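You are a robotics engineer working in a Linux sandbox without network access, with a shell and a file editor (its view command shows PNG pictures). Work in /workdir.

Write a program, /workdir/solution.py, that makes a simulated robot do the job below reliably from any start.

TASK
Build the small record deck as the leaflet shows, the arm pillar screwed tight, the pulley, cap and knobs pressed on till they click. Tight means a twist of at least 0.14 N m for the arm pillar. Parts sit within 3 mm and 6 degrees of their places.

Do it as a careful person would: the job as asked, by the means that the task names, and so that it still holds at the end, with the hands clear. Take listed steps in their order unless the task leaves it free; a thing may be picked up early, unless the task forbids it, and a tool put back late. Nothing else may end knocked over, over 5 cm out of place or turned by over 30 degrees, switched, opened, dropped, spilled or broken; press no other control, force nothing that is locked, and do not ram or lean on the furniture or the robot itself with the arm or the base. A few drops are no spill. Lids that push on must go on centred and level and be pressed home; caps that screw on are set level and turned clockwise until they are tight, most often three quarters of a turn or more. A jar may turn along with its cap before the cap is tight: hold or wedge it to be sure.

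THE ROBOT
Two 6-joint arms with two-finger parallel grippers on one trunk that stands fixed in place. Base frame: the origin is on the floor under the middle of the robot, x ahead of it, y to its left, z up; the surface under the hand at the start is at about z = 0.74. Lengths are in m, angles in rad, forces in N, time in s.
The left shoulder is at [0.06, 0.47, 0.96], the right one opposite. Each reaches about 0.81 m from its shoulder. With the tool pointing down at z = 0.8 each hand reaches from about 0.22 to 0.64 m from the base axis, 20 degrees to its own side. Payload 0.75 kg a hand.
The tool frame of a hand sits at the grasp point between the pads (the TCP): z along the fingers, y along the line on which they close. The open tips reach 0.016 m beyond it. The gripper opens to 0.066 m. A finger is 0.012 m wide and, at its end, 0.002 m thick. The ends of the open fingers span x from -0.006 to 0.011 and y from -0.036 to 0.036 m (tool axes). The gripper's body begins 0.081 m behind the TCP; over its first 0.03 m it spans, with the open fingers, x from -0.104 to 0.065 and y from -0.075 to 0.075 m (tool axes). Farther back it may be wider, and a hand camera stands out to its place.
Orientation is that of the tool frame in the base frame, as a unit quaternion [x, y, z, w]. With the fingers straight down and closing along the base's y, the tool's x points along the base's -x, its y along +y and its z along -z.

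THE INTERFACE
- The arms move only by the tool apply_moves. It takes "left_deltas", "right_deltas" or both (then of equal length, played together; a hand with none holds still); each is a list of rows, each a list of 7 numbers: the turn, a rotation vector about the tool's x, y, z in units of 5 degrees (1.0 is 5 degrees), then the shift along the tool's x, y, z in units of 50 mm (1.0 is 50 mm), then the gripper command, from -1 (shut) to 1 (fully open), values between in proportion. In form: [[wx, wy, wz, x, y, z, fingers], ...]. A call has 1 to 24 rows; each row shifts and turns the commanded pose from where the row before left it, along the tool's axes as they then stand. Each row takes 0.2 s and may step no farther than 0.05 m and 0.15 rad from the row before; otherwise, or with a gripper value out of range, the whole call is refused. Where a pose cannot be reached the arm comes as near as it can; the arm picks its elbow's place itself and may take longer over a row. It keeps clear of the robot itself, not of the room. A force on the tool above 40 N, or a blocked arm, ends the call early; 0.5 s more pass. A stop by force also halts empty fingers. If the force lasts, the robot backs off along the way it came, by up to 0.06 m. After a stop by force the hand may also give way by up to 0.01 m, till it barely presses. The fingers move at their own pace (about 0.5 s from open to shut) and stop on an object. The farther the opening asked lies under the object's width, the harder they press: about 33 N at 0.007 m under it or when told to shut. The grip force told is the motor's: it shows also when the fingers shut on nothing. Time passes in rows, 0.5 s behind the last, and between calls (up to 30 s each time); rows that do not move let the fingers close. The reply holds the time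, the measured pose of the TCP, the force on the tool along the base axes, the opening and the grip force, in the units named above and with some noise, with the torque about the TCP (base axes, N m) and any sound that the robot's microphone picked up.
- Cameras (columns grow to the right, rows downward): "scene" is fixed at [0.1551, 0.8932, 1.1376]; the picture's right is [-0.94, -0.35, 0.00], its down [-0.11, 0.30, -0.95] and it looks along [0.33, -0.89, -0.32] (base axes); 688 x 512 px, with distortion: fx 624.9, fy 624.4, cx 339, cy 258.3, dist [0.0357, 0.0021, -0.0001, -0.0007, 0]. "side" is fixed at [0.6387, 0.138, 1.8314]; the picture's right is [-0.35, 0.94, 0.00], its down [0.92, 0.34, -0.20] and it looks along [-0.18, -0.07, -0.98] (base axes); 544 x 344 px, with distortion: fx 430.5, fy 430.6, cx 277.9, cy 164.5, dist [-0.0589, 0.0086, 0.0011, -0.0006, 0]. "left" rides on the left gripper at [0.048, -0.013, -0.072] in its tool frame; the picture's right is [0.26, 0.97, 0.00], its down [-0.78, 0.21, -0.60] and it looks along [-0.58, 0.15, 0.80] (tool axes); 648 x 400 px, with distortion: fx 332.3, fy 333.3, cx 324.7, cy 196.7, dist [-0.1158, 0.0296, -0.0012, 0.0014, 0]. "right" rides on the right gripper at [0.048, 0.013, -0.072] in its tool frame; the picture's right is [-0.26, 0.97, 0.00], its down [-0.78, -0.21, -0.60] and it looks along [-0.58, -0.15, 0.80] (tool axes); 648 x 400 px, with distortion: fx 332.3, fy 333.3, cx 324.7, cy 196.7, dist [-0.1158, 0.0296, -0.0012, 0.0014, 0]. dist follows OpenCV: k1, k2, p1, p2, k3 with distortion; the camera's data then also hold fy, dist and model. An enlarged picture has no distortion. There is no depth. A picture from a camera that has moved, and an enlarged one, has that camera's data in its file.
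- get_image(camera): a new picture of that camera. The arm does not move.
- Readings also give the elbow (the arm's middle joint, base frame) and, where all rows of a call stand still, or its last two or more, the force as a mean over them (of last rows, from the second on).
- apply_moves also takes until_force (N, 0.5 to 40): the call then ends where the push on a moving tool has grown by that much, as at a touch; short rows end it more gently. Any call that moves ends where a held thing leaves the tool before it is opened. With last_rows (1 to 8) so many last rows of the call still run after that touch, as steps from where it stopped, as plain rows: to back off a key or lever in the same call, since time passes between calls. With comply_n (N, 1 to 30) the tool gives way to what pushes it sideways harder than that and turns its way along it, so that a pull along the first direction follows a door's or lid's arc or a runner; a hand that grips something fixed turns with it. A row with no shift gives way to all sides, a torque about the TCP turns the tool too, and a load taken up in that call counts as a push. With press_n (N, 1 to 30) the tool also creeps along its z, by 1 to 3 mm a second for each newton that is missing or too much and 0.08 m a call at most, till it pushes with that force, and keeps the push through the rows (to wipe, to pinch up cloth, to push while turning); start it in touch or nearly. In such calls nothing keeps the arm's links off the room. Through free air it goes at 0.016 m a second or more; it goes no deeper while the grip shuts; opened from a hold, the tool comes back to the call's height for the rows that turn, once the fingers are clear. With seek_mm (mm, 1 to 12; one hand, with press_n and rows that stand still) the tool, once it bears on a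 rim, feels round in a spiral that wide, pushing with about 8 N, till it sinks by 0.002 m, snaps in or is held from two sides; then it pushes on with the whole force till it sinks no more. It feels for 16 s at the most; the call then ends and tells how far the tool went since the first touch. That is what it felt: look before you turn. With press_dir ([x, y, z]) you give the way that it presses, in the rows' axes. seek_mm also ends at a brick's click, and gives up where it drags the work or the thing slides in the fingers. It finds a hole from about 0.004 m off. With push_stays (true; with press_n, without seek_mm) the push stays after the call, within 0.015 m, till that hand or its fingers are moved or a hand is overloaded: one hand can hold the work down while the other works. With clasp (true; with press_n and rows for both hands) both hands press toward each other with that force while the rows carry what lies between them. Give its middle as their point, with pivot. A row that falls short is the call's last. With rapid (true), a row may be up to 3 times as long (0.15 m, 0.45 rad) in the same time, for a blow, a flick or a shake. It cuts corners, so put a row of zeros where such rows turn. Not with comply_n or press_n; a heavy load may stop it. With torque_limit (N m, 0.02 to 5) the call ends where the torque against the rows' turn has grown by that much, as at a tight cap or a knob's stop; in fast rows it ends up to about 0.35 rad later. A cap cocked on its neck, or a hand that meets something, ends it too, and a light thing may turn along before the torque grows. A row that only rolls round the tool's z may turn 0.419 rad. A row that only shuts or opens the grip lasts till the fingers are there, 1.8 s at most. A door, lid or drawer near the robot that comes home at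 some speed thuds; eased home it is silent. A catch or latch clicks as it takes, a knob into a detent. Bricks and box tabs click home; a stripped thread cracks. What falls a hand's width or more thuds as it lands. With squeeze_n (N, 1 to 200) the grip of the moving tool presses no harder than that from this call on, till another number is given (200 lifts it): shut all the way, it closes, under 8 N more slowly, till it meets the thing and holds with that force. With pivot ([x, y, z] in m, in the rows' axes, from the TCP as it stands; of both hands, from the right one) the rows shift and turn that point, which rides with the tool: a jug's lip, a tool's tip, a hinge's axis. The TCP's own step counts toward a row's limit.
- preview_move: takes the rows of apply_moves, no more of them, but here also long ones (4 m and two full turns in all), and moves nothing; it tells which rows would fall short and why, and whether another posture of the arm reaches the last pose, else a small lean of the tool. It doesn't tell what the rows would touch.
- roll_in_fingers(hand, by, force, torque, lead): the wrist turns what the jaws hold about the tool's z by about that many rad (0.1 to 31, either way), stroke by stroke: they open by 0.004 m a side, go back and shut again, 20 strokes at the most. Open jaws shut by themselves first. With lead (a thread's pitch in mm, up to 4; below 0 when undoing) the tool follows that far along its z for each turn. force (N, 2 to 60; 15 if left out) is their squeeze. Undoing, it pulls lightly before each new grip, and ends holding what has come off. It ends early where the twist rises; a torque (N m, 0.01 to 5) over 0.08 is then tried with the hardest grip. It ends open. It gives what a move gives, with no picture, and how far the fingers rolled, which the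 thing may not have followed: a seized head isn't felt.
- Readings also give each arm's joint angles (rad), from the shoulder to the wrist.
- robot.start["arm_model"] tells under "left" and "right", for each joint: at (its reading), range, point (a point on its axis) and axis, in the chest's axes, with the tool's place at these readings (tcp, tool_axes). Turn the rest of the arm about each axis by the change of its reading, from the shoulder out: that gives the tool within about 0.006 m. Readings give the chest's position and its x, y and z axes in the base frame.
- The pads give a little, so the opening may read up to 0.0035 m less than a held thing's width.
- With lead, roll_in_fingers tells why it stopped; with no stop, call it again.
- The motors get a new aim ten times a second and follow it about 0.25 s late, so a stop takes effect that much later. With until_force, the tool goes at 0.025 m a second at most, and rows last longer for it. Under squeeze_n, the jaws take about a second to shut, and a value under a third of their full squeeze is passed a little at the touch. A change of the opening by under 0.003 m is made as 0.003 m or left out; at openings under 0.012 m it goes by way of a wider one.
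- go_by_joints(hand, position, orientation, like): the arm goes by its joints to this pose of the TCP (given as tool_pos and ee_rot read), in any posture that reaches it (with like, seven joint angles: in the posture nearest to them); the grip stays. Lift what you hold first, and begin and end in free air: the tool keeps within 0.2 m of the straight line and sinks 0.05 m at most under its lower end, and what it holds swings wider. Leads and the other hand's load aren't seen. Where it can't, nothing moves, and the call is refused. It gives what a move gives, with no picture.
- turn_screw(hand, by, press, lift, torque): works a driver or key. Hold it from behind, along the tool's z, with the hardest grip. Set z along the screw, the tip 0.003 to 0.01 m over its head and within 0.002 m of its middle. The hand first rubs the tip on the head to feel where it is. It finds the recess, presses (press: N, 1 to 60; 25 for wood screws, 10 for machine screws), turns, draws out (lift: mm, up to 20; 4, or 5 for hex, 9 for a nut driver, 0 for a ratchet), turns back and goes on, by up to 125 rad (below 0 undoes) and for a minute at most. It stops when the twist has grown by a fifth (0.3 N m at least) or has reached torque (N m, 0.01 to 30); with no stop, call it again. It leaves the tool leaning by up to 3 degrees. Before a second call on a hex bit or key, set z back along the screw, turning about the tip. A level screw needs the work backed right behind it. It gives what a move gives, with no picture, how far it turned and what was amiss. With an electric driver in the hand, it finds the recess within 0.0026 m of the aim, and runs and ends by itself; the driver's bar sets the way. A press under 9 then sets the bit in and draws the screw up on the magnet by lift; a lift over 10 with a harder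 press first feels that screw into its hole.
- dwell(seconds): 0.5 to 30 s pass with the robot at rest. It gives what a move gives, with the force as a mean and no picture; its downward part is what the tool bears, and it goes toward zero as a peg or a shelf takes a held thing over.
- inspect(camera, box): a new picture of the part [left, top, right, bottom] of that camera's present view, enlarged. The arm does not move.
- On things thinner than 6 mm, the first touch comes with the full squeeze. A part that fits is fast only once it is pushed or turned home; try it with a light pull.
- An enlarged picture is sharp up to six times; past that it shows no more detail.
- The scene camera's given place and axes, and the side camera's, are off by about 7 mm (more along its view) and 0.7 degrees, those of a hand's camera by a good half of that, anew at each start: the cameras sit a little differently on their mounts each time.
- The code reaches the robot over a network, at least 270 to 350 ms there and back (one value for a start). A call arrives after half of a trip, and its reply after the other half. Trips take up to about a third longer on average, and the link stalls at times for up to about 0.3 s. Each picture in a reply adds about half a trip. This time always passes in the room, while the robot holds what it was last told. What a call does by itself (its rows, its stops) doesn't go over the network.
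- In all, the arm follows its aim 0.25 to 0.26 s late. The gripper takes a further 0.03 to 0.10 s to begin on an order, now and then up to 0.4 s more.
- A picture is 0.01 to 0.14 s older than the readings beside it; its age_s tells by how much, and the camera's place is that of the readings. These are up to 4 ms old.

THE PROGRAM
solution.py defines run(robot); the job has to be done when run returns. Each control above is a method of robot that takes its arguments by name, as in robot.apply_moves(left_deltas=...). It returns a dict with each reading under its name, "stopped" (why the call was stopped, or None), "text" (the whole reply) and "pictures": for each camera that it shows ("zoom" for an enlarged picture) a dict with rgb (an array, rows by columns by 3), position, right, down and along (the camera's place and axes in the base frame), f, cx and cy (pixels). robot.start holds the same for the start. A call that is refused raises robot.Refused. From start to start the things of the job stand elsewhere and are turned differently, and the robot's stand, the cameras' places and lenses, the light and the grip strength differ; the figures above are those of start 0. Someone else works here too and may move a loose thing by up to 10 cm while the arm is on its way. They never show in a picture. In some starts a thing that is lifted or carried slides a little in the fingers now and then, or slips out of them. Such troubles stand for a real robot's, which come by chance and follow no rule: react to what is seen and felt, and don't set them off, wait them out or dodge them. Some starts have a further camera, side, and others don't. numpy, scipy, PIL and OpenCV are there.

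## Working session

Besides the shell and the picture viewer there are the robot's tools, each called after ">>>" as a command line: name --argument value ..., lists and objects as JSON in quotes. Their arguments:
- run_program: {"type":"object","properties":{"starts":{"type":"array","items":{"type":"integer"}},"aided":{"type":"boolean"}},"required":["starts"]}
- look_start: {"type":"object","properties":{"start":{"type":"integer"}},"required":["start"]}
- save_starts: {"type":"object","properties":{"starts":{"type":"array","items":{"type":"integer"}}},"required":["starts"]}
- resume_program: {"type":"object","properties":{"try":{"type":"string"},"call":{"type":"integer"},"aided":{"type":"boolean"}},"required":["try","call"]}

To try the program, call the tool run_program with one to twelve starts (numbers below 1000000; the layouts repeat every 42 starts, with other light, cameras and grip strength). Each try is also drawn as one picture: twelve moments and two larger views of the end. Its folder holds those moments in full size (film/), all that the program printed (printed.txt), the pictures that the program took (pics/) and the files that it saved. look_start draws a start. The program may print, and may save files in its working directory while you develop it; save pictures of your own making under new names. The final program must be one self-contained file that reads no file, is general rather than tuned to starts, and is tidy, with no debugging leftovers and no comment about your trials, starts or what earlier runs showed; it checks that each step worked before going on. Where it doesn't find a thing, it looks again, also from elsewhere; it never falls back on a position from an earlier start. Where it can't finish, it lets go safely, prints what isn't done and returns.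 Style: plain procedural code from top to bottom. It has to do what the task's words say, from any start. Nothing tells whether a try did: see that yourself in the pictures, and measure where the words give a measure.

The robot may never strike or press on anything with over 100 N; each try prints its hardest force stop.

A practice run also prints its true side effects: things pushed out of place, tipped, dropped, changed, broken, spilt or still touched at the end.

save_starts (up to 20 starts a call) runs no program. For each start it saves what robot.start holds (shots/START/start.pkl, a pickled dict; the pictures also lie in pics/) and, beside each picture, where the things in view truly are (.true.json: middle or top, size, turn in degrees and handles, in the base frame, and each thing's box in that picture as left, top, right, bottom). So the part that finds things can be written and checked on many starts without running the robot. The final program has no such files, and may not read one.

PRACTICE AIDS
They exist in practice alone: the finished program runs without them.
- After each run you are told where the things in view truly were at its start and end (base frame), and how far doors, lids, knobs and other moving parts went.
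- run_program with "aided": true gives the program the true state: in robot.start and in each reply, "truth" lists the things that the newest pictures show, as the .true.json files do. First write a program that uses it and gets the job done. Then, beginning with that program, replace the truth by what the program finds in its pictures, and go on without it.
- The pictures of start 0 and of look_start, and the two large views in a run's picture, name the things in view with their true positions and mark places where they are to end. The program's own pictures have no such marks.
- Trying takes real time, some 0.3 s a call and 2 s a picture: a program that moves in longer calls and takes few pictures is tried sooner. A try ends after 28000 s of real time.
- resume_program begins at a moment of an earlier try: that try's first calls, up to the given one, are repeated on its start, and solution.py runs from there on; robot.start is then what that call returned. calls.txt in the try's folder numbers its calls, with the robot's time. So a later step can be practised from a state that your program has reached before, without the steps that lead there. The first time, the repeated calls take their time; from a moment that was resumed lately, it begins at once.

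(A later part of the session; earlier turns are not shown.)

```bash
cd /workdir && cat src/d_arms.py src/e_room.py src/f_motion.py
```

```text
# ---------------------------------------------------------------- the arms' geometry and its errors
# Joint vectors are (waist, shoulder, elbow, forearm roll, wrist pitch, wrist roll), signed as the right arm reads them.

SHOULDERS = {"left": np.array([0.06, 0.47, 0.96]), "right": np.array([0.06, -0.47, 0.96])}
JOINT_SIGNS = {"left": np.array([-1, 1, 1, -1, 1, -1]), "right": np.ones(6)}
UPPER_ARM, FOREARM, HAND = np.array([0.05955, 0, 0.3]), 0.3, 0.1998
TOOL_AXES = np.array([[0, 0, 1], [0, 1, 0], [-1, 0, 0]])
# Usable ranges: they leave out the stretched elbow and the straight wrist.
JOINT_LOW, JOINT_HIGH = np.array([-1.7, -1.2, 0.45, -2.4, 0.3, -2.9]), np.array([1.7, 1.17, 2.85, 2.4, 1.95, 2.9])

# The calibration holds, for each arm, six joint offsets, five joints' give under gravity and a twist of the tool;
# then the plinth's x, y, z and heading. These are the spreads before anything is seen.
ARM_SPREADS = np.r_[0.03, 0.015, 0.015, 0.06, 0.06, 0.08, [0.006] * 5, [1.5 * MM] * 3, [0.3 * DEG] * 3]
PLINTH_SPREADS = np.array([0.03, 0.03, 0.003, 0.2])
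PLINTH_STATE = slice(2 * len(ARM_SPREADS), None)
TABLE_HEIGHT = 0.74

S = SimpleNamespace()  # All that is known of the robot and the job.


class Setback(Exception):
    """Something did not go as intended; the step is tried again."""


def chain(arm, q):
    """The tool's pose, and the joints' axes and points, at these joint angles."""
    waist = rot(EZ * q[0])
    upper = waist @ rot(EY * q[1])
    fore = upper @ rot(EY * (q[2] - np.pi / 2))
    wrist = fore @ rot(EX * q[3]) @ rot(EY * q[4])
    elbow_at = arm.shoulder + upper @ UPPER_ARM
    wrist_at = elbow_at + fore[:, 0] * FOREARM
    tool = frame(wrist_at + wrist[:, 0] * HAND, wrist @ rot(EX * q[5]) @ TOOL_AXES)
    axes = np.array([EZ, waist[:, 1], waist[:, 1], fore[:, 0], wrist[:, 1], wrist[:, 0]])
    return tool, axes, np.array([arm.shoulder] * 2 + [elbow_at] + [wrist_at] * 3)


def joints_for(arm, T):
    """The joint angles for one tool pose or a stack of them; a pose too far away gives a stretched elbow."""
    wrist = T[..., :3, 3] - T[..., :3, 2] * HAND - arm.shoulder
    waist, out = np.arctan2(wrist[..., 1], wrist[..., 0]), np.hypot(wrist[..., 0], wrist[..., 1])
    span, upper = np.hypot(out, wrist[..., 2]), norm(UPPER_ARM)
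    rise = np.arctan2(wrist[..., 2], out) + np.arccos(
        np.clip((upper ** 2 + span ** 2 - FOREARM ** 2) / (2 * upper * span), -1, 1))
    slope = np.arctan2(wrist[..., 2] - upper * np.sin(rise), out - upper * np.cos(rise))
    shoulder = np.arctan2(UPPER_ARM[2], UPPER_ARM[0]) - rise
    along = np.stack([np.cos(waist) * np.cos(slope), np.sin(waist) * np.cos(slope), np.sin(slope)], -1)
    across = np.stack([-np.sin(waist), np.cos(waist), 0 * waist], -1)
    M = np.stack([along, across, np.cross(along, across)], -2) @ T[..., :3, :3] @ TOOL_AXES.T
    return np.stack([waist, shoulder, np.pi / 2 - slope - shoulder, np.arctan2(M[..., 1, 0], -M[..., 2, 0]),
                     np.arccos(np.clip(M[..., 0, 0], -1, 1)), np.arctan2(M[..., 0, 1], M[..., 0, 2])], -1)


def joints_at(arm, T, near):
    """Sharpens coarsely read joint angles with a pose that was read beside them."""
    tool, axes, points = chain(arm, near)
    weights = np.r_[[1 / (0.05 * MM)] * 3, [1 / 0.001] * 3]
    slopes = np.c_[np.cross(axes, tool[:3, 3] - points), axes].T * weights[:, None]
    return near + np.linalg.solve(slopes.T @ slopes + np.eye(6) / 0.001 ** 2,
                                  slopes.T @ (twist_between(tool, T) * weights))


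def gravity_levers(arm, q):
    """The load of gravity on each joint but the waist, as a share of the usual."""
    tool, axes, points = chain(arm, q)
    lever = carry(tool, (-0.015, 0, -0.11)) - points
    return (lever[:, 0] * axes[:, 1] - lever[:, 1] * axes[:, 0])[1:] / (0.4, 0.3, 0.06, 0.06, 0.015)


def joint_errors(arm, q, calibration):
    own = calibration[arm.state]
    return own[:6] + np.r_[0, own[6:11] * gravity_levers(arm, q)]


def tool_error(arm, calibration):
    return nudged(np.eye(4), calibration[arm.state][11:])


def true_tool(arm, q=None, calibration=None):
    """Where the tool really is when the joints read q."""
    q = arm.q if q is None else q
    calibration = S.calibration if calibration is None else calibration
    return chain(arm, q + joint_errors(arm, q, calibration))[0] @ tool_error(arm, calibration)


def reading_for(arm, T):
    """What the joints must read for the tool really to be at T."""
    q = joints_for(arm, T @ inv(tool_error(arm, S.calibration)))
    return q - joint_errors(arm, q - S.calibration[arm.state][:6], S.calibration)


def within_reach(arm, T, margin=0.0):
    q = joints_for(arm, T) - S.calibration[arm.state][:6]
    return ((q > JOINT_LOW + margin) & (q < JOINT_HIGH - margin)).all(-1)


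def plinth_pose(calibration=None):
    x, y, z, turn = (S.calibration if calibration is None else calibration)[PLINTH_STATE]
    return frame((x, y, z), rot(EZ * turn))


# ---------------------------------------------------------------- free space
# The room is a map of heights on a millimetre grid, in three versions with growing margins round the things.

EXACT, TIGHT, ROOMY = 0, 1, 2
MAP_CORNER, MAP_SIZE = np.array([-0.1, -0.9]), (1100, 1800)


def cells(points):
    return np.round((points[..., :2] - MAP_CORNER) / MM).astype(np.int32)


def raise_ground(ground, corners):
    spots = cv2.convexHull(np.ascontiguousarray(cells(corners)[:, ::-1]))[:, 0]
    low, high = np.clip(spots.min(0), 0, None), np.clip(spots.max(0) + 1, 0, None)
    patch = ground[low[1]:high[1], low[0]:high[0]]
    if patch.size:
        np.maximum(patch, cv2.fillConvexPoly(np.zeros_like(patch), spots - low, float(corners[:, 2].max())), out=patch)


def bodies(without=()):
    """The shapes and poses of all that is known to stand on the table."""
    fixed = [] if S.board is None else [(BOARD, S.board), (HOLDERS, S.board), (SHAPES["plinth"], plinth_pose())]
    return fixed + [(part.shape, pose_of(part)) for part in S.parts
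                    if part.pose is not None and not any(part is other for other in without)]


def pose_of(part):
    """A mounted part's pose is kept in the plinth's frame."""
    return plinth_pose() @ part.pose if part.mounted else part.pose


def ground_map(things):
    """Heights of the table, the robot's stand, the leaflet behind the board and the given things."""
    ground = np.full(MAP_SIZE, TABLE_HEIGHT, np.float32)
    raise_ground(ground, np.array([(x, y, 0.85) for x in (-0.1, 0.185) for y in (-0.9, 0.9)]))
    for shoulder in SHOULDERS.values():
        raise_ground(ground, shoulder + np.array([(x, y, 0.04) for x in (-0.1, 0.1) for y in (-0.1, 0.1)]))
    if S.board is None:
        raise_ground(ground, np.array([(x, y, 0.85) for x in (0.2, 0.8) for y in (-0.7, 0.7)]))
    board = frame((0.44, 0, TABLE_HEIGHT + BOARD_THICKNESS), rot(EZ * -np.pi / 2)) if S.board is None else S.board
    for back in np.arange(0, 0.16, 0.008):
        raise_ground(ground, carry(board, [(x, y, 1.8 * back - 0.008) for x in (-0.3, 0.3) for y in (0.195 + back, 0.6)]))
    for shape, T in things:
        for solid in shape.solids:
            raise_ground(ground, carry(T, solid.corners))
    discs = [cv2.getStructuringElement(cv2.MORPH_ELLIPSE, (n, n)) for n in (5, 17)]
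    return np.array([ground, cv2.dilate(ground, discs[0]), cv2.dilate(ground, discs[1]) + 4 * MM])


def fixed_ground():
    """Heights of the table, the board, the tone arm's pedestal, the plinth and the platter on it, drawn in at their edges."""
    ground = np.full(MAP_SIZE, S.board[2, 3] - BOARD_THICKNESS, np.float32)
    raise_ground(ground, carry(S.board, BOARD.corners))
    raise_ground(ground, carry(S.board, HOLDERS.solids[0].corners))
    raise_ground(ground, carry(plinth_pose(), SHAPES["plinth"].solids[0].corners))
    for part in S.parts:
        if part.name == "platter" and part.mounted:
            raise_ground(ground, carry(pose_of(part), part.shape.solids[1].corners))
    return cv2.erode(ground, np.ones((5, 5)))


def height_at(ground, points):
    spots = np.clip(cells(points), 0, np.array(MAP_SIZE) - 1)
    return ground[spots[..., 0], spots[..., 1]]


def skin(shape, spacing):
    """Points on the surfaces of a shape's solids, about `spacing` apart."""
    points = []
    for solid in shape.solids:
        for a, b, c in solid.corners[ConvexHull(solid.corners).simplices]:
            n = int(max(norm(a - b), norm(b - c), norm(c - a)) / spacing * 1.5) + 1
            i, j = np.triu_indices(n + 1)
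            points.append(a + np.outer(j / n, b - a) + np.outer(i / n, c - b))
    points = np.vstack(points)
    points = points[np.argsort(-np.linalg.norm(points - points.mean(0), axis=1))]
    return points[np.unique(np.round(points / spacing), axis=0, return_index=True)[1]]


BODY_SKIN = skin(GRIPPER_BODY, 14 * MM)
FINGER_SKIN = np.r_[[p for p in skin(fingers(0), 3.5 * MM) if p[2] > -12 * MM],
                    [p for p in skin(fingers(0), 9 * MM) if p[2] <= -12 * MM]]


def hand_points(gap):
    """Points on the gripper, and for each the least map that it must clear: the exact one near the finger tips."""
    points = np.r_[FINGER_SKIN + np.outer(np.sign(FINGER_SKIN[:, 1]), EY * gap / 2), BODY_SKIN]
    return points, np.where(points[:, 2] < -25 * MM, TIGHT, EXACT)


def clearance(ground, T, points, maps):
    """The least height of the points over the ground, for one pose or a stack of them."""
    placed = points @ np.swapaxes(T[..., :3, :3], -1, -2) + T[..., None, :3, 3]
    spots = np.clip(cells(placed), 0, np.array(MAP_SIZE) - 1)
    return (placed[..., 2] - ground[maps, spots[..., 0], spots[..., 1]]).min(-1)


# ---------------------------------------------------------------- moving
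# Friction keeps each joint anywhere in a band round its command. An arm's `lag` is how far each joint reads
# above its command while it turns upward; turning downward it reads a band's width higher.

FRICTION_BAND = np.array([6, 44, 14, 4, 7, 6]) * 0.001
USUAL_LAG = np.array([-2.5, 8, -3, -2, -3, -2.5]) * 0.001
LAG_RANGE = np.array([5, 18, 10, 8, 8, 6]) * 0.001
JOINT_STIFFNESS = np.array([140, 265, 227, 75, 140, 25])  # N m for each radian that a joint is held off its command.
FULL_GAP = 0.066
PARKED = np.array([0, -0.45, 1.75, 0, 1.5, 0])


def distance_to_hands(part):
    """How far the nearest hand is from a mounted or held part, or from the part that it sits on."""
    if not part.mounted:
        return 0.0 if any(arm.held is part for arm in S.arms) else np.inf
    carrier = part_named(part.base) if part.base else part
    return min(np.linalg.norm(carry(pose_of(carrier), carrier.skin) - true_tool(arm)[:3, 3], axis=1).min() for arm in S.arms)


def listen(reply):
    """Notes when a part is heard to click home or to pop off again; it is the one that a hand is nearest to."""
    sounds = " ".join(line for line in reply.get("text", "").splitlines() if "heard" in line)
    for sound in re.findall("snap|click|pop", sounds):
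        parts = [part for part in S.parts if part.fastening == "click" and part.fastened == (sound == "pop")]
        part = min(parts, key=distance_to_hands, default=None)
        if part and np.isfinite(distance_to_hands(part)):
            part.fastened, part.done, part.efforts = sound != "pop", False, 0
            note('heard', part, None, [], sound)
    return reply


def take_reading(reading):
    S.reading = listen(reading)
    for arm in S.arms:
        arm.q = joints_at(arm, read_tool(arm), np.delete(reading[arm.name + "_joint angles"], 2) * JOINT_SIGNS[arm.name])
        arm.gap = reading[arm.name + "_finger_gap"]


def read_tool(arm):
    return frame(S.reading[arm.name + "_tool_pos"], Rotation.from_quat(S.reading[arm.name + "_ee_rot"]).as_matrix())


def force_on(arm):
    return np.array(S.reading[arm.name + "_ft_force"])


def strain_for(arm, force, point):
    """How far the command must lie beyond the joints for this point of the tool to press with this force."""
    tool, axes, points = chain(arm, arm.q)
    return np.cross(axes, carry(tool, point) - points) @ force / JOINT_STIFFNESS


def side_pull(arm, point, way):
    """A blocked point that is commanded along `way` swerves, since the joints give unevenly. This sideways shift of
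    the command, for each length by which the point is held back, keeps it pressing straight."""
    tool, axes, points = chain(arm, arm.q)
    shift = strain_for(arm, way, point) @ np.cross(axes, carry(tool, point) - points)
    return shift / (shift @ way) - way


def guess_command(arm):
    """Infers the command from the readings, after a call that has set it to the measured pose."""
    bearing = strain_for(arm, -EZ * np.clip(force_on(arm)[2] - 3, 0, 8), np.zeros(3))
    arm.aim = arm.q + bearing - arm.lag - FRICTION_BAND * (0.5, 0, 0.5, 0.5, 0.5, 0.5)


def send_rows(arm, rows, **options):
    """Plays these rows; false if the call was cut short."""
    rows = [[float(value) for value in row] + [float(np.clip(2 * arm.opening / FULL_GAP - 1, -1, 1))] for row in rows]
    take_reading(S.robot.apply_moves(**{arm.name + "_deltas": rows}, **options))
    if S.reading["stopped"] or "out of reach" in S.reading["text"]:
        guess_command(arm)
        return False
    return True


def command(arm, aims):
    """Commands these joint angles, a row each; false if the call was cut short."""
    rows = []
    for aim in aims:
        step = inv(chain(arm, arm.aim)[0]) @ chain(arm, aim)[0]
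        parts = int(max(norm(step[:3, 3]) / 0.045, norm(rotvec(step[:3, :3])) / 0.14)) + 1
        poses = [chain(arm, q)[0] for q in np.linspace(arm.aim, aim, parts + 1)]
        steps = [inv(a) @ b for a, b in zip(poses, poses[1:])]
        rows += [np.r_[rotvec(s[:3, :3]) / (5 * DEG), s[:3, 3] / 0.05] for s in steps]
        arm.aim = aim
    return all(send_rows(arm, rows[first:first + 24]) for first in range(0, len(rows), 24))


def learn_lag(arm, way, gain):
    """Updates the lag of the joints that have just turned this way (1, -1 or 0 for each)."""
    strain = arm.q - arm.aim
    edge = strain - FRICTION_BAND * (way < 0)
    lag = np.clip(arm.lag + gain * (way != 0) * (edge - arm.lag), strain - FRICTION_BAND, strain)
    arm.lag = np.clip(lag, USUAL_LAG - LAG_RANGE, USUAL_LAG + LAG_RANGE)
    arm.aim = arm.aim + lag - arm.lag  # Any more than that means that the command is not where it was thought to be.


def follow(arm, path, free=True):
    """Leads the joints through these readings, taking up the friction band wherever one turns back."""
    start = arm.q
    lag, aims, last = np.clip(start - arm.aim, arm.lag, arm.lag + FRICTION_BAND), [], start
    way = np.zeros(6)
    for q in path:
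        moving = np.abs(q - last) > 0.0004
        way, last = np.where(moving, np.sign(q - last), way), np.where(moving, q, last)
        aims.append(q - np.where(way > 0, arm.lag, np.where(way < 0, arm.lag + FRICTION_BAND, lag)))
    if not command(arm, aims):
        return False
    if free:
        learn_lag(arm, way * (np.abs(path - start).max(0) > 0.002), 0.85)
    return True


def paced(arm, path, stride):
    """The path cut into rows of about this length, with shorter ones at both ends."""
    poses = [chain(arm, q)[0] for q in path]
    steps = [twist_between(a, b) for a, b in zip(poses, poses[1:])]
    run = np.r_[0, np.cumsum([max(norm(s[:3]), 0.25 * norm(s[3:])) + 1e-9 for s in steps])]
    count = int(run[-1] / stride) + 1
    strides = np.r_[0.4, np.ones(count), 0.4, 0.12, 0.04] if run[-1] > 2 * MM else np.ones(1)
    marks = np.cumsum(strides) / strides.sum() * run[-1]
    return np.array([np.interp(marks, run, joint) for joint in np.transpose(path)]).T


def straight_path(arm, T):
    here = true_tool(arm)
    step = twist_between(here, T)
    return [arm.q] + [reading_for(arm, nudged(here, step * share)) for share in np.linspace(0, 1, 9)[1:]]


def out_of_range(path, slack):
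    """Whether these joint readings jump, or end beyond the joints' usable ranges by more than the slack."""
    return ((path[-1] < JOINT_LOW - slack) | (path[-1] > JOINT_HIGH + slack / 2)).any() or np.abs(np.diff(path, axis=0)).max() > 0.5


def glide(arm, T, stride=0.012, free=True):
    """Takes the tool to T on a straight line; false if the call was cut short."""
    path = np.array(straight_path(arm, T))
    if out_of_range(path, 0.12):
        note('reach', None, None, [], (arm.name, path[0], path[-1], np.abs(np.diff(path, axis=0)).max(0), [f.name for f in traceback.extract_stack()[-5:]]))
        raise Setback("a pose is out of the arm's reach")
    return follow(arm, paced(arm, path, stride), free)


def withdraw(arm, T):
    """Draws the tool back to T, or as far toward it as the arm can."""
    path = np.array(straight_path(arm, T))
    while len(path) > 1 and out_of_range(path, 0.1):
        path = path[:-1]
    if len(path) > 1:
        follow(arm, paced(arm, path, 0.007), free=False)


CUBE = np.stack(np.meshgrid(*[np.linspace(-1, 1, 21)] * 3), -1).reshape(-1, 3)


def nudge(arm, point, shift, way, free=True):
    """Shifts a point that rides with the tool by a few millimetres, most exactly across `way`.

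    Small turns are followed unevenly, so the command is only shifted: as far as it takes with the joints' friction."""
    tool, axes, points = chain(arm, arm.q)
    per_shift = np.linalg.inv(np.c_[np.cross(axes, tool[:3, 3] - points), axes].T)[:, :3]
    lever, weights = np.cross(axes, carry(tool, point) - points), np.eye(3) - 0.7 * np.outer(way, way)
    best = shift
    for span in (7 * MM, 0.8 * MM):
        tries = best + span * CUBE
        strain = arm.q - arm.aim - tries @ per_shift.T
        turns = np.clip(strain, arm.lag, arm.lag + FRICTION_BAND) - strain
        pick = ((((turns @ lever - shift) @ weights) ** 2).sum(1) + 0.01 * ((tries - shift) ** 2).sum(1)).argmin()
        best, turn = tries[pick], turns[pick]
    aimed = chain(arm, arm.aim)[0]
    arm.aim = joints_for(arm, shifted(aimed, best))
    if not send_rows(arm, [np.r_[0, 0, 0, best @ aimed[:3, :3] / 0.1]] * 2):
        return False
    if free:
        learn_lag(arm, np.sign(turn) * (np.abs(turn) > 0.0005), 0.5)
    return True


def must(done):
    if not done:
        raise Setback("the arm was stopped")


def miss_of(arm, T, point, way):
    """How far the point lies from where it would with the tool at T: across `way`, and short along it."""
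    miss = carry(T, point) - carry(true_tool(arm), point)
    return miss - way * (miss @ way), float(miss @ way)


def close_in(arm, T, point, way, gap, tolerance, slack=3.5 * MM):
    """Creeps along `way` toward the tool pose T till the point is in line with its place, and short of it by the gap
    or up to `slack` more."""
    for _ in range(8):
        across, short = miss_of(arm, T, point, way)
        spare = short - gap
        note('close', None, None, [], np.r_[across, spare] * 1000)
        if norm(across) < tolerance and -1 * MM < spare < slack:
            return
        if force_on(arm) @ way < -17 and spare > 3 * MM:
            raise Setback("something is in the way")
        step = spare - 0.3 * slack
        must(nudge(arm, point, 0.85 * across + way * np.minimum(step, max(2 * MM, step - 2 * MM)), way))


def lean(arm, force, point):
    """Makes a point of the tool press on what it touches with this force; false if the call was cut short."""
    strain = strain_for(arm, force, point)
    edge = np.clip(strain / 0.01, -1, 1) * (0.5, 1, 1, 0, 0, 0)
    return command(arm, np.linspace(arm.aim, arm.q + strain - arm.lag - FRICTION_BAND * (1 - edge) / 2, 4)[1:])


def set_fingers(arm, opening):
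    arm.opening = float(np.clip(opening, 0, FULL_GAP))
    send_rows(arm, np.zeros((2, 6)))


def way_up(arm, q, ground, points):
    """Joint readings that lead straight up from q till these points on the tool are well clear of everything."""
    path, T = [q], true_tool(arm, q)
    while len(path) < 10 and clearance(ground, T, points, ROOMY) < 0.012 and within_reach(arm, shifted(T, EZ * 0.008), -0.05):
        T = shifted(T, EZ * 0.008)
        path.append(reading_for(arm, T))


def travel(arm, goal):
    """Swings the joints to these readings, in an arch high enough to clear everything."""
    gaps = np.linspace(arm.gap, arm.opening, 1 if arm.held else int(abs(arm.opening - arm.gap) / (8 * MM)) + 2)
    points = np.unique(np.vstack([hand_points(gap)[0] for gap in gaps]), axis=0)
    if arm.held:
        points = np.r_[points, carry(arm.grasp, arm.held.skin)]
    ground = ground_map(bodies())
    up, down = way_up(arm, arm.q, ground, points), way_up(arm, goal, ground, points)[::-1]
    if norm(true_tool(arm, goal)[:2, 3] - true_tool(arm)[:2, 3]) < 0.004 and np.abs(goal - arm.q).max() < 0.15:
        up, down = up[:1], down[-1:]
    share = np.linspace(0, 1, 61)[:, None]
    arch = np.minimum(1, 7 * np.minimum(share, 1 - share)) * np.array([0, -1, 0, 0, 0, 0])
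    across = np.clip(1.2 * share - 0.1, 0, 1)
    best = None
    for height in np.arange(0, 0.65, 0.05):
        path = up[-1] + (across if height else share) * (down[0] - up[-1]) + height * arch
        tools = np.array([true_tool(arm, q) for q in path])
        free = clearance(ground, tools, points, ROOMY)
        ends = [free[end] - 0.004 + 0.5 * np.linalg.norm(tools[:, :3, 3] - tools[end, :3, 3], axis=1) for end in (0, -1)]
        lack = (np.minimum(0.012, np.minimum(*ends)) - free).max()
        if best is None or lack < best[0]:
            best = (lack, path)
        if lack <= 0:
            break
    rise, rest = paced(arm, up, 0.012)[:-2], paced(arm, np.r_[best[1], down], 0.022 if arm.held else 0.032)
    if len(rise) and len(gaps) > 2:  # The fingers stay as they are till they are clear.
        opening, arm.opening = arm.opening, arm.gap
        risen, arm.opening, rise = follow(arm, rise, free=False), opening, rise[:0]
        must(risen)
    must(follow(arm, np.r_[rise, rest]))


def park(arm):
    if np.abs(arm.q - PARKED).max() > 0.1:
        travel(arm, PARKED)


def go(arm, T):
    """Takes the tool to T through free space, with the other arm out of the way."""
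    for other in S.arms:
        if other is not arm:
            park(other)
    travel(arm, reading_for(arm, T))
```

```bash
cd /workdir && cat src/h_parts.py src/i_planning.py
```

```text
# ---------------------------------------------------------------- the parts, their places and the ways to hold them
# A grip is (middle, closing axis, width) in the part's frame. A grasp is a tool pose in that frame. A stance is a way
# in which the part can lie on level ground.

UPRIGHT, INVERTED, LYING, SIDEWAYS = np.eye(3), rot(EX * np.pi), rot(EX * np.pi / 2), rot(EY * np.pi / 2)
GRASP_TILTS = np.array([0, 10, 18, 25, 32, 38, 42, 45, 48, 54, 65, 78, 90]) * DEG
PAD_POINTS = np.array([(3, 0, 4), (3.3, 0, 8), (3.6, 0, 11)]) * MM
FINGER_ROOM = 12 * MM
PEDESTAL = cylinder(20, -12, 0, "green")  # The tone arm waits on a stand as wide as its hub; the fingers must stay above it.


def grasps_of(solids, grips):
    grasps = []
    tilts = np.unique(wrap(np.r_[GRASP_TILTS, -GRASP_TILTS, np.pi - GRASP_TILTS, np.pi + GRASP_TILTS]).round(6))
    for middle, closing, width in grips:
        points = hand_points(width * MM + FINGER_ROOM / 2)[0]
        first = -EY if abs(closing[2]) > 0.5 else -EZ
        for tilt in tilts if closing[2] == 0 else [0]:
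            along = rot(closing * tilt) @ first
            R = np.c_[np.cross(closing, along), closing, along]
            for shallow, pad in enumerate(PAD_POINTS):
                T = frame(np.array(middle) * MM - R @ pad, R)
                if not hidden(solids, carry(T, points), T[:3, 3] - 5 * along, -0.7 * MM).any():
                    grasps.append((T, width * MM, 0.06 * shallow ** 1.5))
    poses, widths, costs = (np.array(column) for column in zip(*grasps))
    return SimpleNamespace(poses=poses, widths=widths, costs=costs)


def make_part(name, label, colour, seat, depth, grips, stances, turns=36, two_faced=False, base=None, way=-EZ, mouth=(0, 0, 0),
              fastening=None):
    """`seat` is the part's final pose in the frame of its base (a part's name, or else the plinth). It gets there by
    sliding `depth` millimetres along `way`, `mouth` first. It looks the same after any of `turns` equal turns."""
    shape = SHAPES[name]
    middle = (shape.corners.min(0) + shape.corners.max(0)) / 2
    symmetries = [frame(R=rot(EZ * 2 * np.pi * n / turns)) for n in range(turns)]
    if two_faced:
        symmetries += [T @ frame(2 * middle, INVERTED) for T in symmetries]
    grasps = grasps_of(shape.solids + (PEDESTAL.solids if name == "arm" else []), grips)
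    return SimpleNamespace(
        name=name, label=label, colour=colour, core=max(shape.solids, key=lambda solid: np.ptp(solid.corners, axis=0).prod()),
        shape=shape, middle=middle, skin=skin(shape, (8 if name == "platter" else 5) * MM), seat=seat, depth=depth * MM,
        radius=np.linalg.norm(shape.corners - middle, axis=1).max(), grasps=grasps, stances=stances,
        symmetries=np.array(symmetries), round=turns > 4, two_faced=two_faced, base=base, way=way, mouth=np.array(mouth) * MM,
        fastening=fastening, stands=name not in ("spindle", "rest"), level=way[2] == 0,
        pose=None, mounted=False, fastened=False, done=False, last_seen=None, not_at=[], places=None, move=None,
        mishaps=np.zeros((2, len(grasps.poses))), efforts=0, doubts=0, vain_searches=0, looked_ahead=False)


def seat_at(place, height=0, R=None):
    return frame((np.array(place) + EZ * height) * MM, R)


def round_grips(height, width, length):
    return [((0, 0, height), EY, width)] + [((0, 0, length / 2), way, length) for way in (EZ, -EZ)]


def both_ways(middle, closing, width):
    return [(middle, closing, width), (middle, -closing, width)]


def list_parts():
    """The parts in the leaflet's order."""
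    any_way = (UPRIGHT, INVERTED, LYING)
    box_ways = (UPRIGHT, SIDEWAYS, SIDEWAYS.T, INVERTED, LYING, LYING.T)
    hub_grips = [grip for turn in (-22, 0, 22) for grip in both_ways((0, 0, 11), rot(EZ * turn * DEG) @ EX, 22)]
    return [
        make_part("pulley", "motor pulley", "brass", seat_at(MOTOR_SHAFT, 1.5), 9.5, round_grips(9, 14, 15), any_way,
                  fastening="click"),
        make_part("idler", "idler wheel", "red", seat_at(IDLER_POST, 3.2), 13, round_grips(7.5, 40, 12), (UPRIGHT, LYING),
                  two_faced=True),
        make_part("spindle", "spindle", "metal", seat_at(BEARING, -22), 22, [((0, 0, 34), EY, 28)], (LYING, UPRIGHT)),
        make_part("platter", "platter", "cork", seat_at(BEARING, 4), 26, [((0, 0, 30), EY, 37)], (UPRIGHT,), mouth=(0, 0, 16)),
        make_part("rest", "arm rest", "cream", seat_at(SOCKET, -13), 13,
                  [((0, aside, 31), EX, 18) for aside in (0, -3, 3)] + [((0, 0, 31), EY, 12)], (LYING, SIDEWAYS, UPRIGHT), turns=2),
        make_part("pillar", "arm pillar", "black", seat_at(STUD, 0.2), 13.8, [((0, 0, 14), EY, 26)], (UPRIGHT, LYING),
                  fastening="screw"),
        make_part("arm", "tone arm", "metal", seat_at(STUD, 24.2), 25, hub_grips, (UPRIGHT,), turns=1),
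        make_part("cap", "pivot cap", "orange", seat_at((0, 0, 16)), 9, round_grips(8, 19, 14), any_way, base="arm",
                  fastening="click"),
        make_part("headshell", "headshell", "black", seat_at((0, -115.5, -6.8)), 13,
                  both_ways((0, -3, 14), EX, 16) + both_ways((0, 0, 13), EY, 30), box_ways,
                  turns=1, base="arm", way=EY, mouth=(0, 15, 14)),
        make_part("counterweight", "counterweight", "metal", seat_at((0, 25.5, 8), R=LYING.T), 23.5,
                  [((0, 0, 0), EY, 24), ((0, 0, 0), EZ, 18)], (LYING, UPRIGHT), two_faced=True, base="arm", way=-EY,
                  mouth=(0, 0, -9)),
        *[make_part("knob", label, "cream", seat_at(shaft, 2), 10, round_grips(9, 22, 16), any_way, fastening="click")
          for label, shaft in zip(("speed knob", "volume knob"), KNOB_SHAFTS)],
        make_part("weight", "record weight", "brass", seat_at((0, 0, 34)), 10, round_grips(9, 40, 16), any_way, base="platter")]


def part_named(name):
    return next(part for part in S.parts if part.name == name)


def base_pose(part):
    return plinth_pose() if part.base is None else pose_of(part_named(part.base))


def run_in(part):
    """The straight move that takes the part from clear of its seat into it."""
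    return base_pose(part)[:3, :3] @ part.way * (part.depth + 0.008)


def resting(part, R, place):
    """The part's pose when it lies turned like this with its middle over a place on the ground."""
    return frame(place - np.r_[(R @ part.middle)[:2], (part.shape.corners @ R[2]).min()], R)


def headings(part, stance, count):
    """The stance turned about the vertical, as far as that makes a difference."""
    return [stance] if part.round and abs(stance[2, 2]) > 0.9 else [
        rot(EZ * 2 * np.pi * n / count) @ stance for n in range(count)]


# ---------------------------------------------------------------- planning
# A part goes to its seat in one grasp, or by way of put-downs that let it change hands or be turned over.

BACK_OFF, LIFT = 0.035, 0.04
FAIR_COST = 1.2


def list_liberties():
    """Ways of bending a grasp in a tight place, the mildest first: (cost, change of the tool's pose, finger room)."""
    pad = frame(PAD_POINTS[1])
    turns = [(0, np.zeros(3))] + [(angle / 12, axis * angle * side * DEG) for side in (-1, 1)
                                  for axis, angle in ((EX, 10), (EZ, 14), (EX, 18), (EX, 26))]
    return sorted([(cost + 0.2 * abs(aside) + 0.2 * back + 0.05 * (12 - room),
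                    frame((aside * MM, 0, -back * MM)) @ pad @ frame(R=rot(turn)) @ inv(pad), room * MM)
                   for cost, turn in turns for aside in (0, -2.5, 2.5) for back in (0, 2.5) for room in (12, 6)],
                  key=lambda liberty: liberty[0])


LIBERTIES = list_liberties()


def reach_margin(arm, T):
    q = joints_for(arm, T) - S.calibration[arm.state][:6]
    return np.minimum(q - JOINT_LOW, JOINT_HIGH - q).min(-1)


def moved(poses, shifts):
    poses = poses.copy()
    poses[..., :3, 3] += shifts
    return poses


def tool_costs(arm, tools, gap, ground, approach):
    """What speaks against each of these tool poses, which the held part reaches by the move `approach`."""
    costs, live = np.full(len(tools), np.inf), np.flatnonzero(tools[:, 2, 2] < -0.35)
    stages = np.array([tools[live], moved(tools[live], -BACK_OFF * tools[live, :3, 2]), moved(tools[live], -approach)])
    margin = np.minimum(reach_margin(arm, stages).min(0), reach_margin(arm, moved(stages[2], EZ * 0.01)))
    points, maps = hand_points(gap)
    good = margin > 0
    for every in (12, 1):
        good[good] = clearance(ground, stages[:, good], points[::every], maps[::every]).min(0) > 0.3 * MM
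    free = clearance(ground, stages[:, good], points, maps + 1).min(0)
    costs[live[good]] = (0.25 * (1 + stages[0, good, 2, 2]) + 4 * np.clip(0.25 - margin[good], 0, None) ** 2
                         + np.interp(free, np.array([-20, -2, 0, 3]) * MM, (1.0, 0.6, 0.2, 0))
                         + 0.02 * np.abs(joints_for(arm, stages[0, good])[:, 5]))
    return costs


def grasp_costs(part, grasps, pose, ground, approach=-EZ * LIFT, liberty=LIBERTIES[0]):
    """For each arm and grasp: the least cost of holding the part at this pose, and the tool pose that has it."""
    tools = pose @ part.symmetries @ (grasps.poses @ liberty[1])[:, None]
    costs = np.zeros((len(S.arms),) + tools.shape[:2])
    for n, arm in enumerate(S.arms):
        for width in set(grasps.widths):
            alike = tools[grasps.widths == width]
            costs[n, grasps.widths == width] = tool_costs(
                arm, alike.reshape(-1, 4, 4), width + liberty[2], ground, approach).reshape(alike.shape[:2])
    return costs.min(2) + liberty[0], tools[np.arange(len(tools)), costs.argmin(2)]


def seat_costs(part, grasps, ground):
    """The costs of holding the part at its seat; a hand that lies nearly flat can't guide it straight down."""
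    costs, tools = grasp_costs(part, grasps, base_pose(part) @ part.seat, ground, run_in(part))
    return 2 * costs + np.interp(-tools[..., 2, 2], (0.45, 0.55), (0 if part.level else 1.3, 0)), tools


def free_spots(part, ground):
    """Level places with room for the part, first those that both arms reach best."""
    spots = []
    for height in (S.board[2, 3], plinth_pose()[2, 3]):
        room = cv2.distanceTransform((np.abs(ground[EXACT] - height) < 0.7 * MM).astype(np.uint8), cv2.DIST_L2, 5) * MM
        grid = np.argwhere(room[::8, ::8] > min(part.radius, 0.04) + 0.008) * 8
        spots.append(np.c_[grid * MM + MAP_CORNER, np.full(len(grid), height), np.minimum(room[tuple(grid.T)], 0.07)])
    spots, chosen = np.vstack(spots), []
    if not len(spots):
        raise Setback("there is no room to put it down")
    distances = np.array([np.linalg.norm(spots[:, :2] - arm.shoulder[:2], axis=1) for arm in S.arms])
    for unease in [distances.max(0)] * 4 + [np.abs(own - 0.5) for own in distances] * 2:
        unease = unease - 1.5 * spots[:, 3]
        for spot in chosen:
            unease = unease + (np.linalg.norm(spots[:, :3] - spot, axis=1) < 0.05)
        chosen.append(spots[unease.argmin(), :3])
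    return chosen


def stop_overs(part, ground):
    """The poses in which the part may be set down, each with the cost of getting from there to the seat, and that
    cost for each arm and grasp with the part in the hand."""
    places = []
    for spot in free_spots(part, ground):
        for stance in part.stances:
            for R in headings(part, stance, 12) if stance is not UPRIGHT or part.stands else []:
                pose = resting(part, R, spot)
                if clearance(ground, pose, part.skin, ROOMY) > -5 * MM:
                    places.append(SimpleNamespace(pose=pose, risk=1.3 if part.round and abs(R[2, 2]) < 0.5 else 1.0,
                                                  costs=grasp_costs(part, part.grasps, pose, ground)[0]))
    ahead = seat_costs(part, part.grasps, ground)[0]
    for _ in range(4):
        for place in places:
            place.ahead = place.risk + (place.costs + ahead + part.grasps.costs).min()
            ahead = np.minimum(ahead, place.costs + place.ahead)
    return places, ahead


def plan_pick(part, to_seat=True):
    """The arm, tool pose and grasp with which the best way to the seat begins, or else just the easiest;
    None if there is no way."""
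    ground, pose, best = ground_map(bodies([part])), pose_of(part), None
    ahead, places = (seat_costs(part, part.grasps, ground)[0], None) if to_seat else (0 * part.mishaps, [])
    if not np.isfinite(ahead).any():
        return None
    for liberty in LIBERTIES:
        start, tools = grasp_costs(part, part.grasps, pose, ground, run_in(part) if part.mounted else -EZ * LIFT, liberty)
        start = start + part.grasps.costs + part.mishaps
        if places is None and (start + ahead).min() > FAIR_COST:
            places, ahead = stop_overs(part, ground)
        n, grasp = np.unravel_index((start + ahead).argmin(), ahead.shape)
        if (start + ahead)[n, grasp] < (best.cost if best else np.inf):
            held = inv(tools[n, grasp] @ inv(liberty[1])) @ pose
            best = SimpleNamespace(arm=S.arms[n], tool=tools[n, grasp], grasp=grasp, part_in_hand=held, width=part.grasps.widths[grasp],
                                   room=liberty[2], cost=(start + ahead)[n, grasp], own_cost=start[n, grasp], places=places)
        if best and best.own_cost < liberty[0] + 0.6:
            break
    return best


def plan_place(arm, places):
    """Where the held part goes next: the tool's pose, and whether that is at the part's seat. None if nowhere."""
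    part, n, ground = arm.held, S.arms.index(arm), ground_map(bodies())
    grasps = SimpleNamespace(poses=inv(arm.grasp)[None], widths=np.array([arm.gap]))
    costs, tools = seat_costs(part, grasps, ground)
    options = [(costs[n, 0], tools[n, 0], True)]
    if costs[n, 0] > FAIR_COST:
        for place in places or stop_overs(part, ground)[0]:
            costs, tools = grasp_costs(part, grasps, place.pose, ground)
            options.append((costs[n, 0] + min(place.ahead, 20), tools[n, 0], False))
    cost, tool, final = min(options, key=lambda option: option[0])
    return (tool, final) if np.isfinite(cost) else None
```

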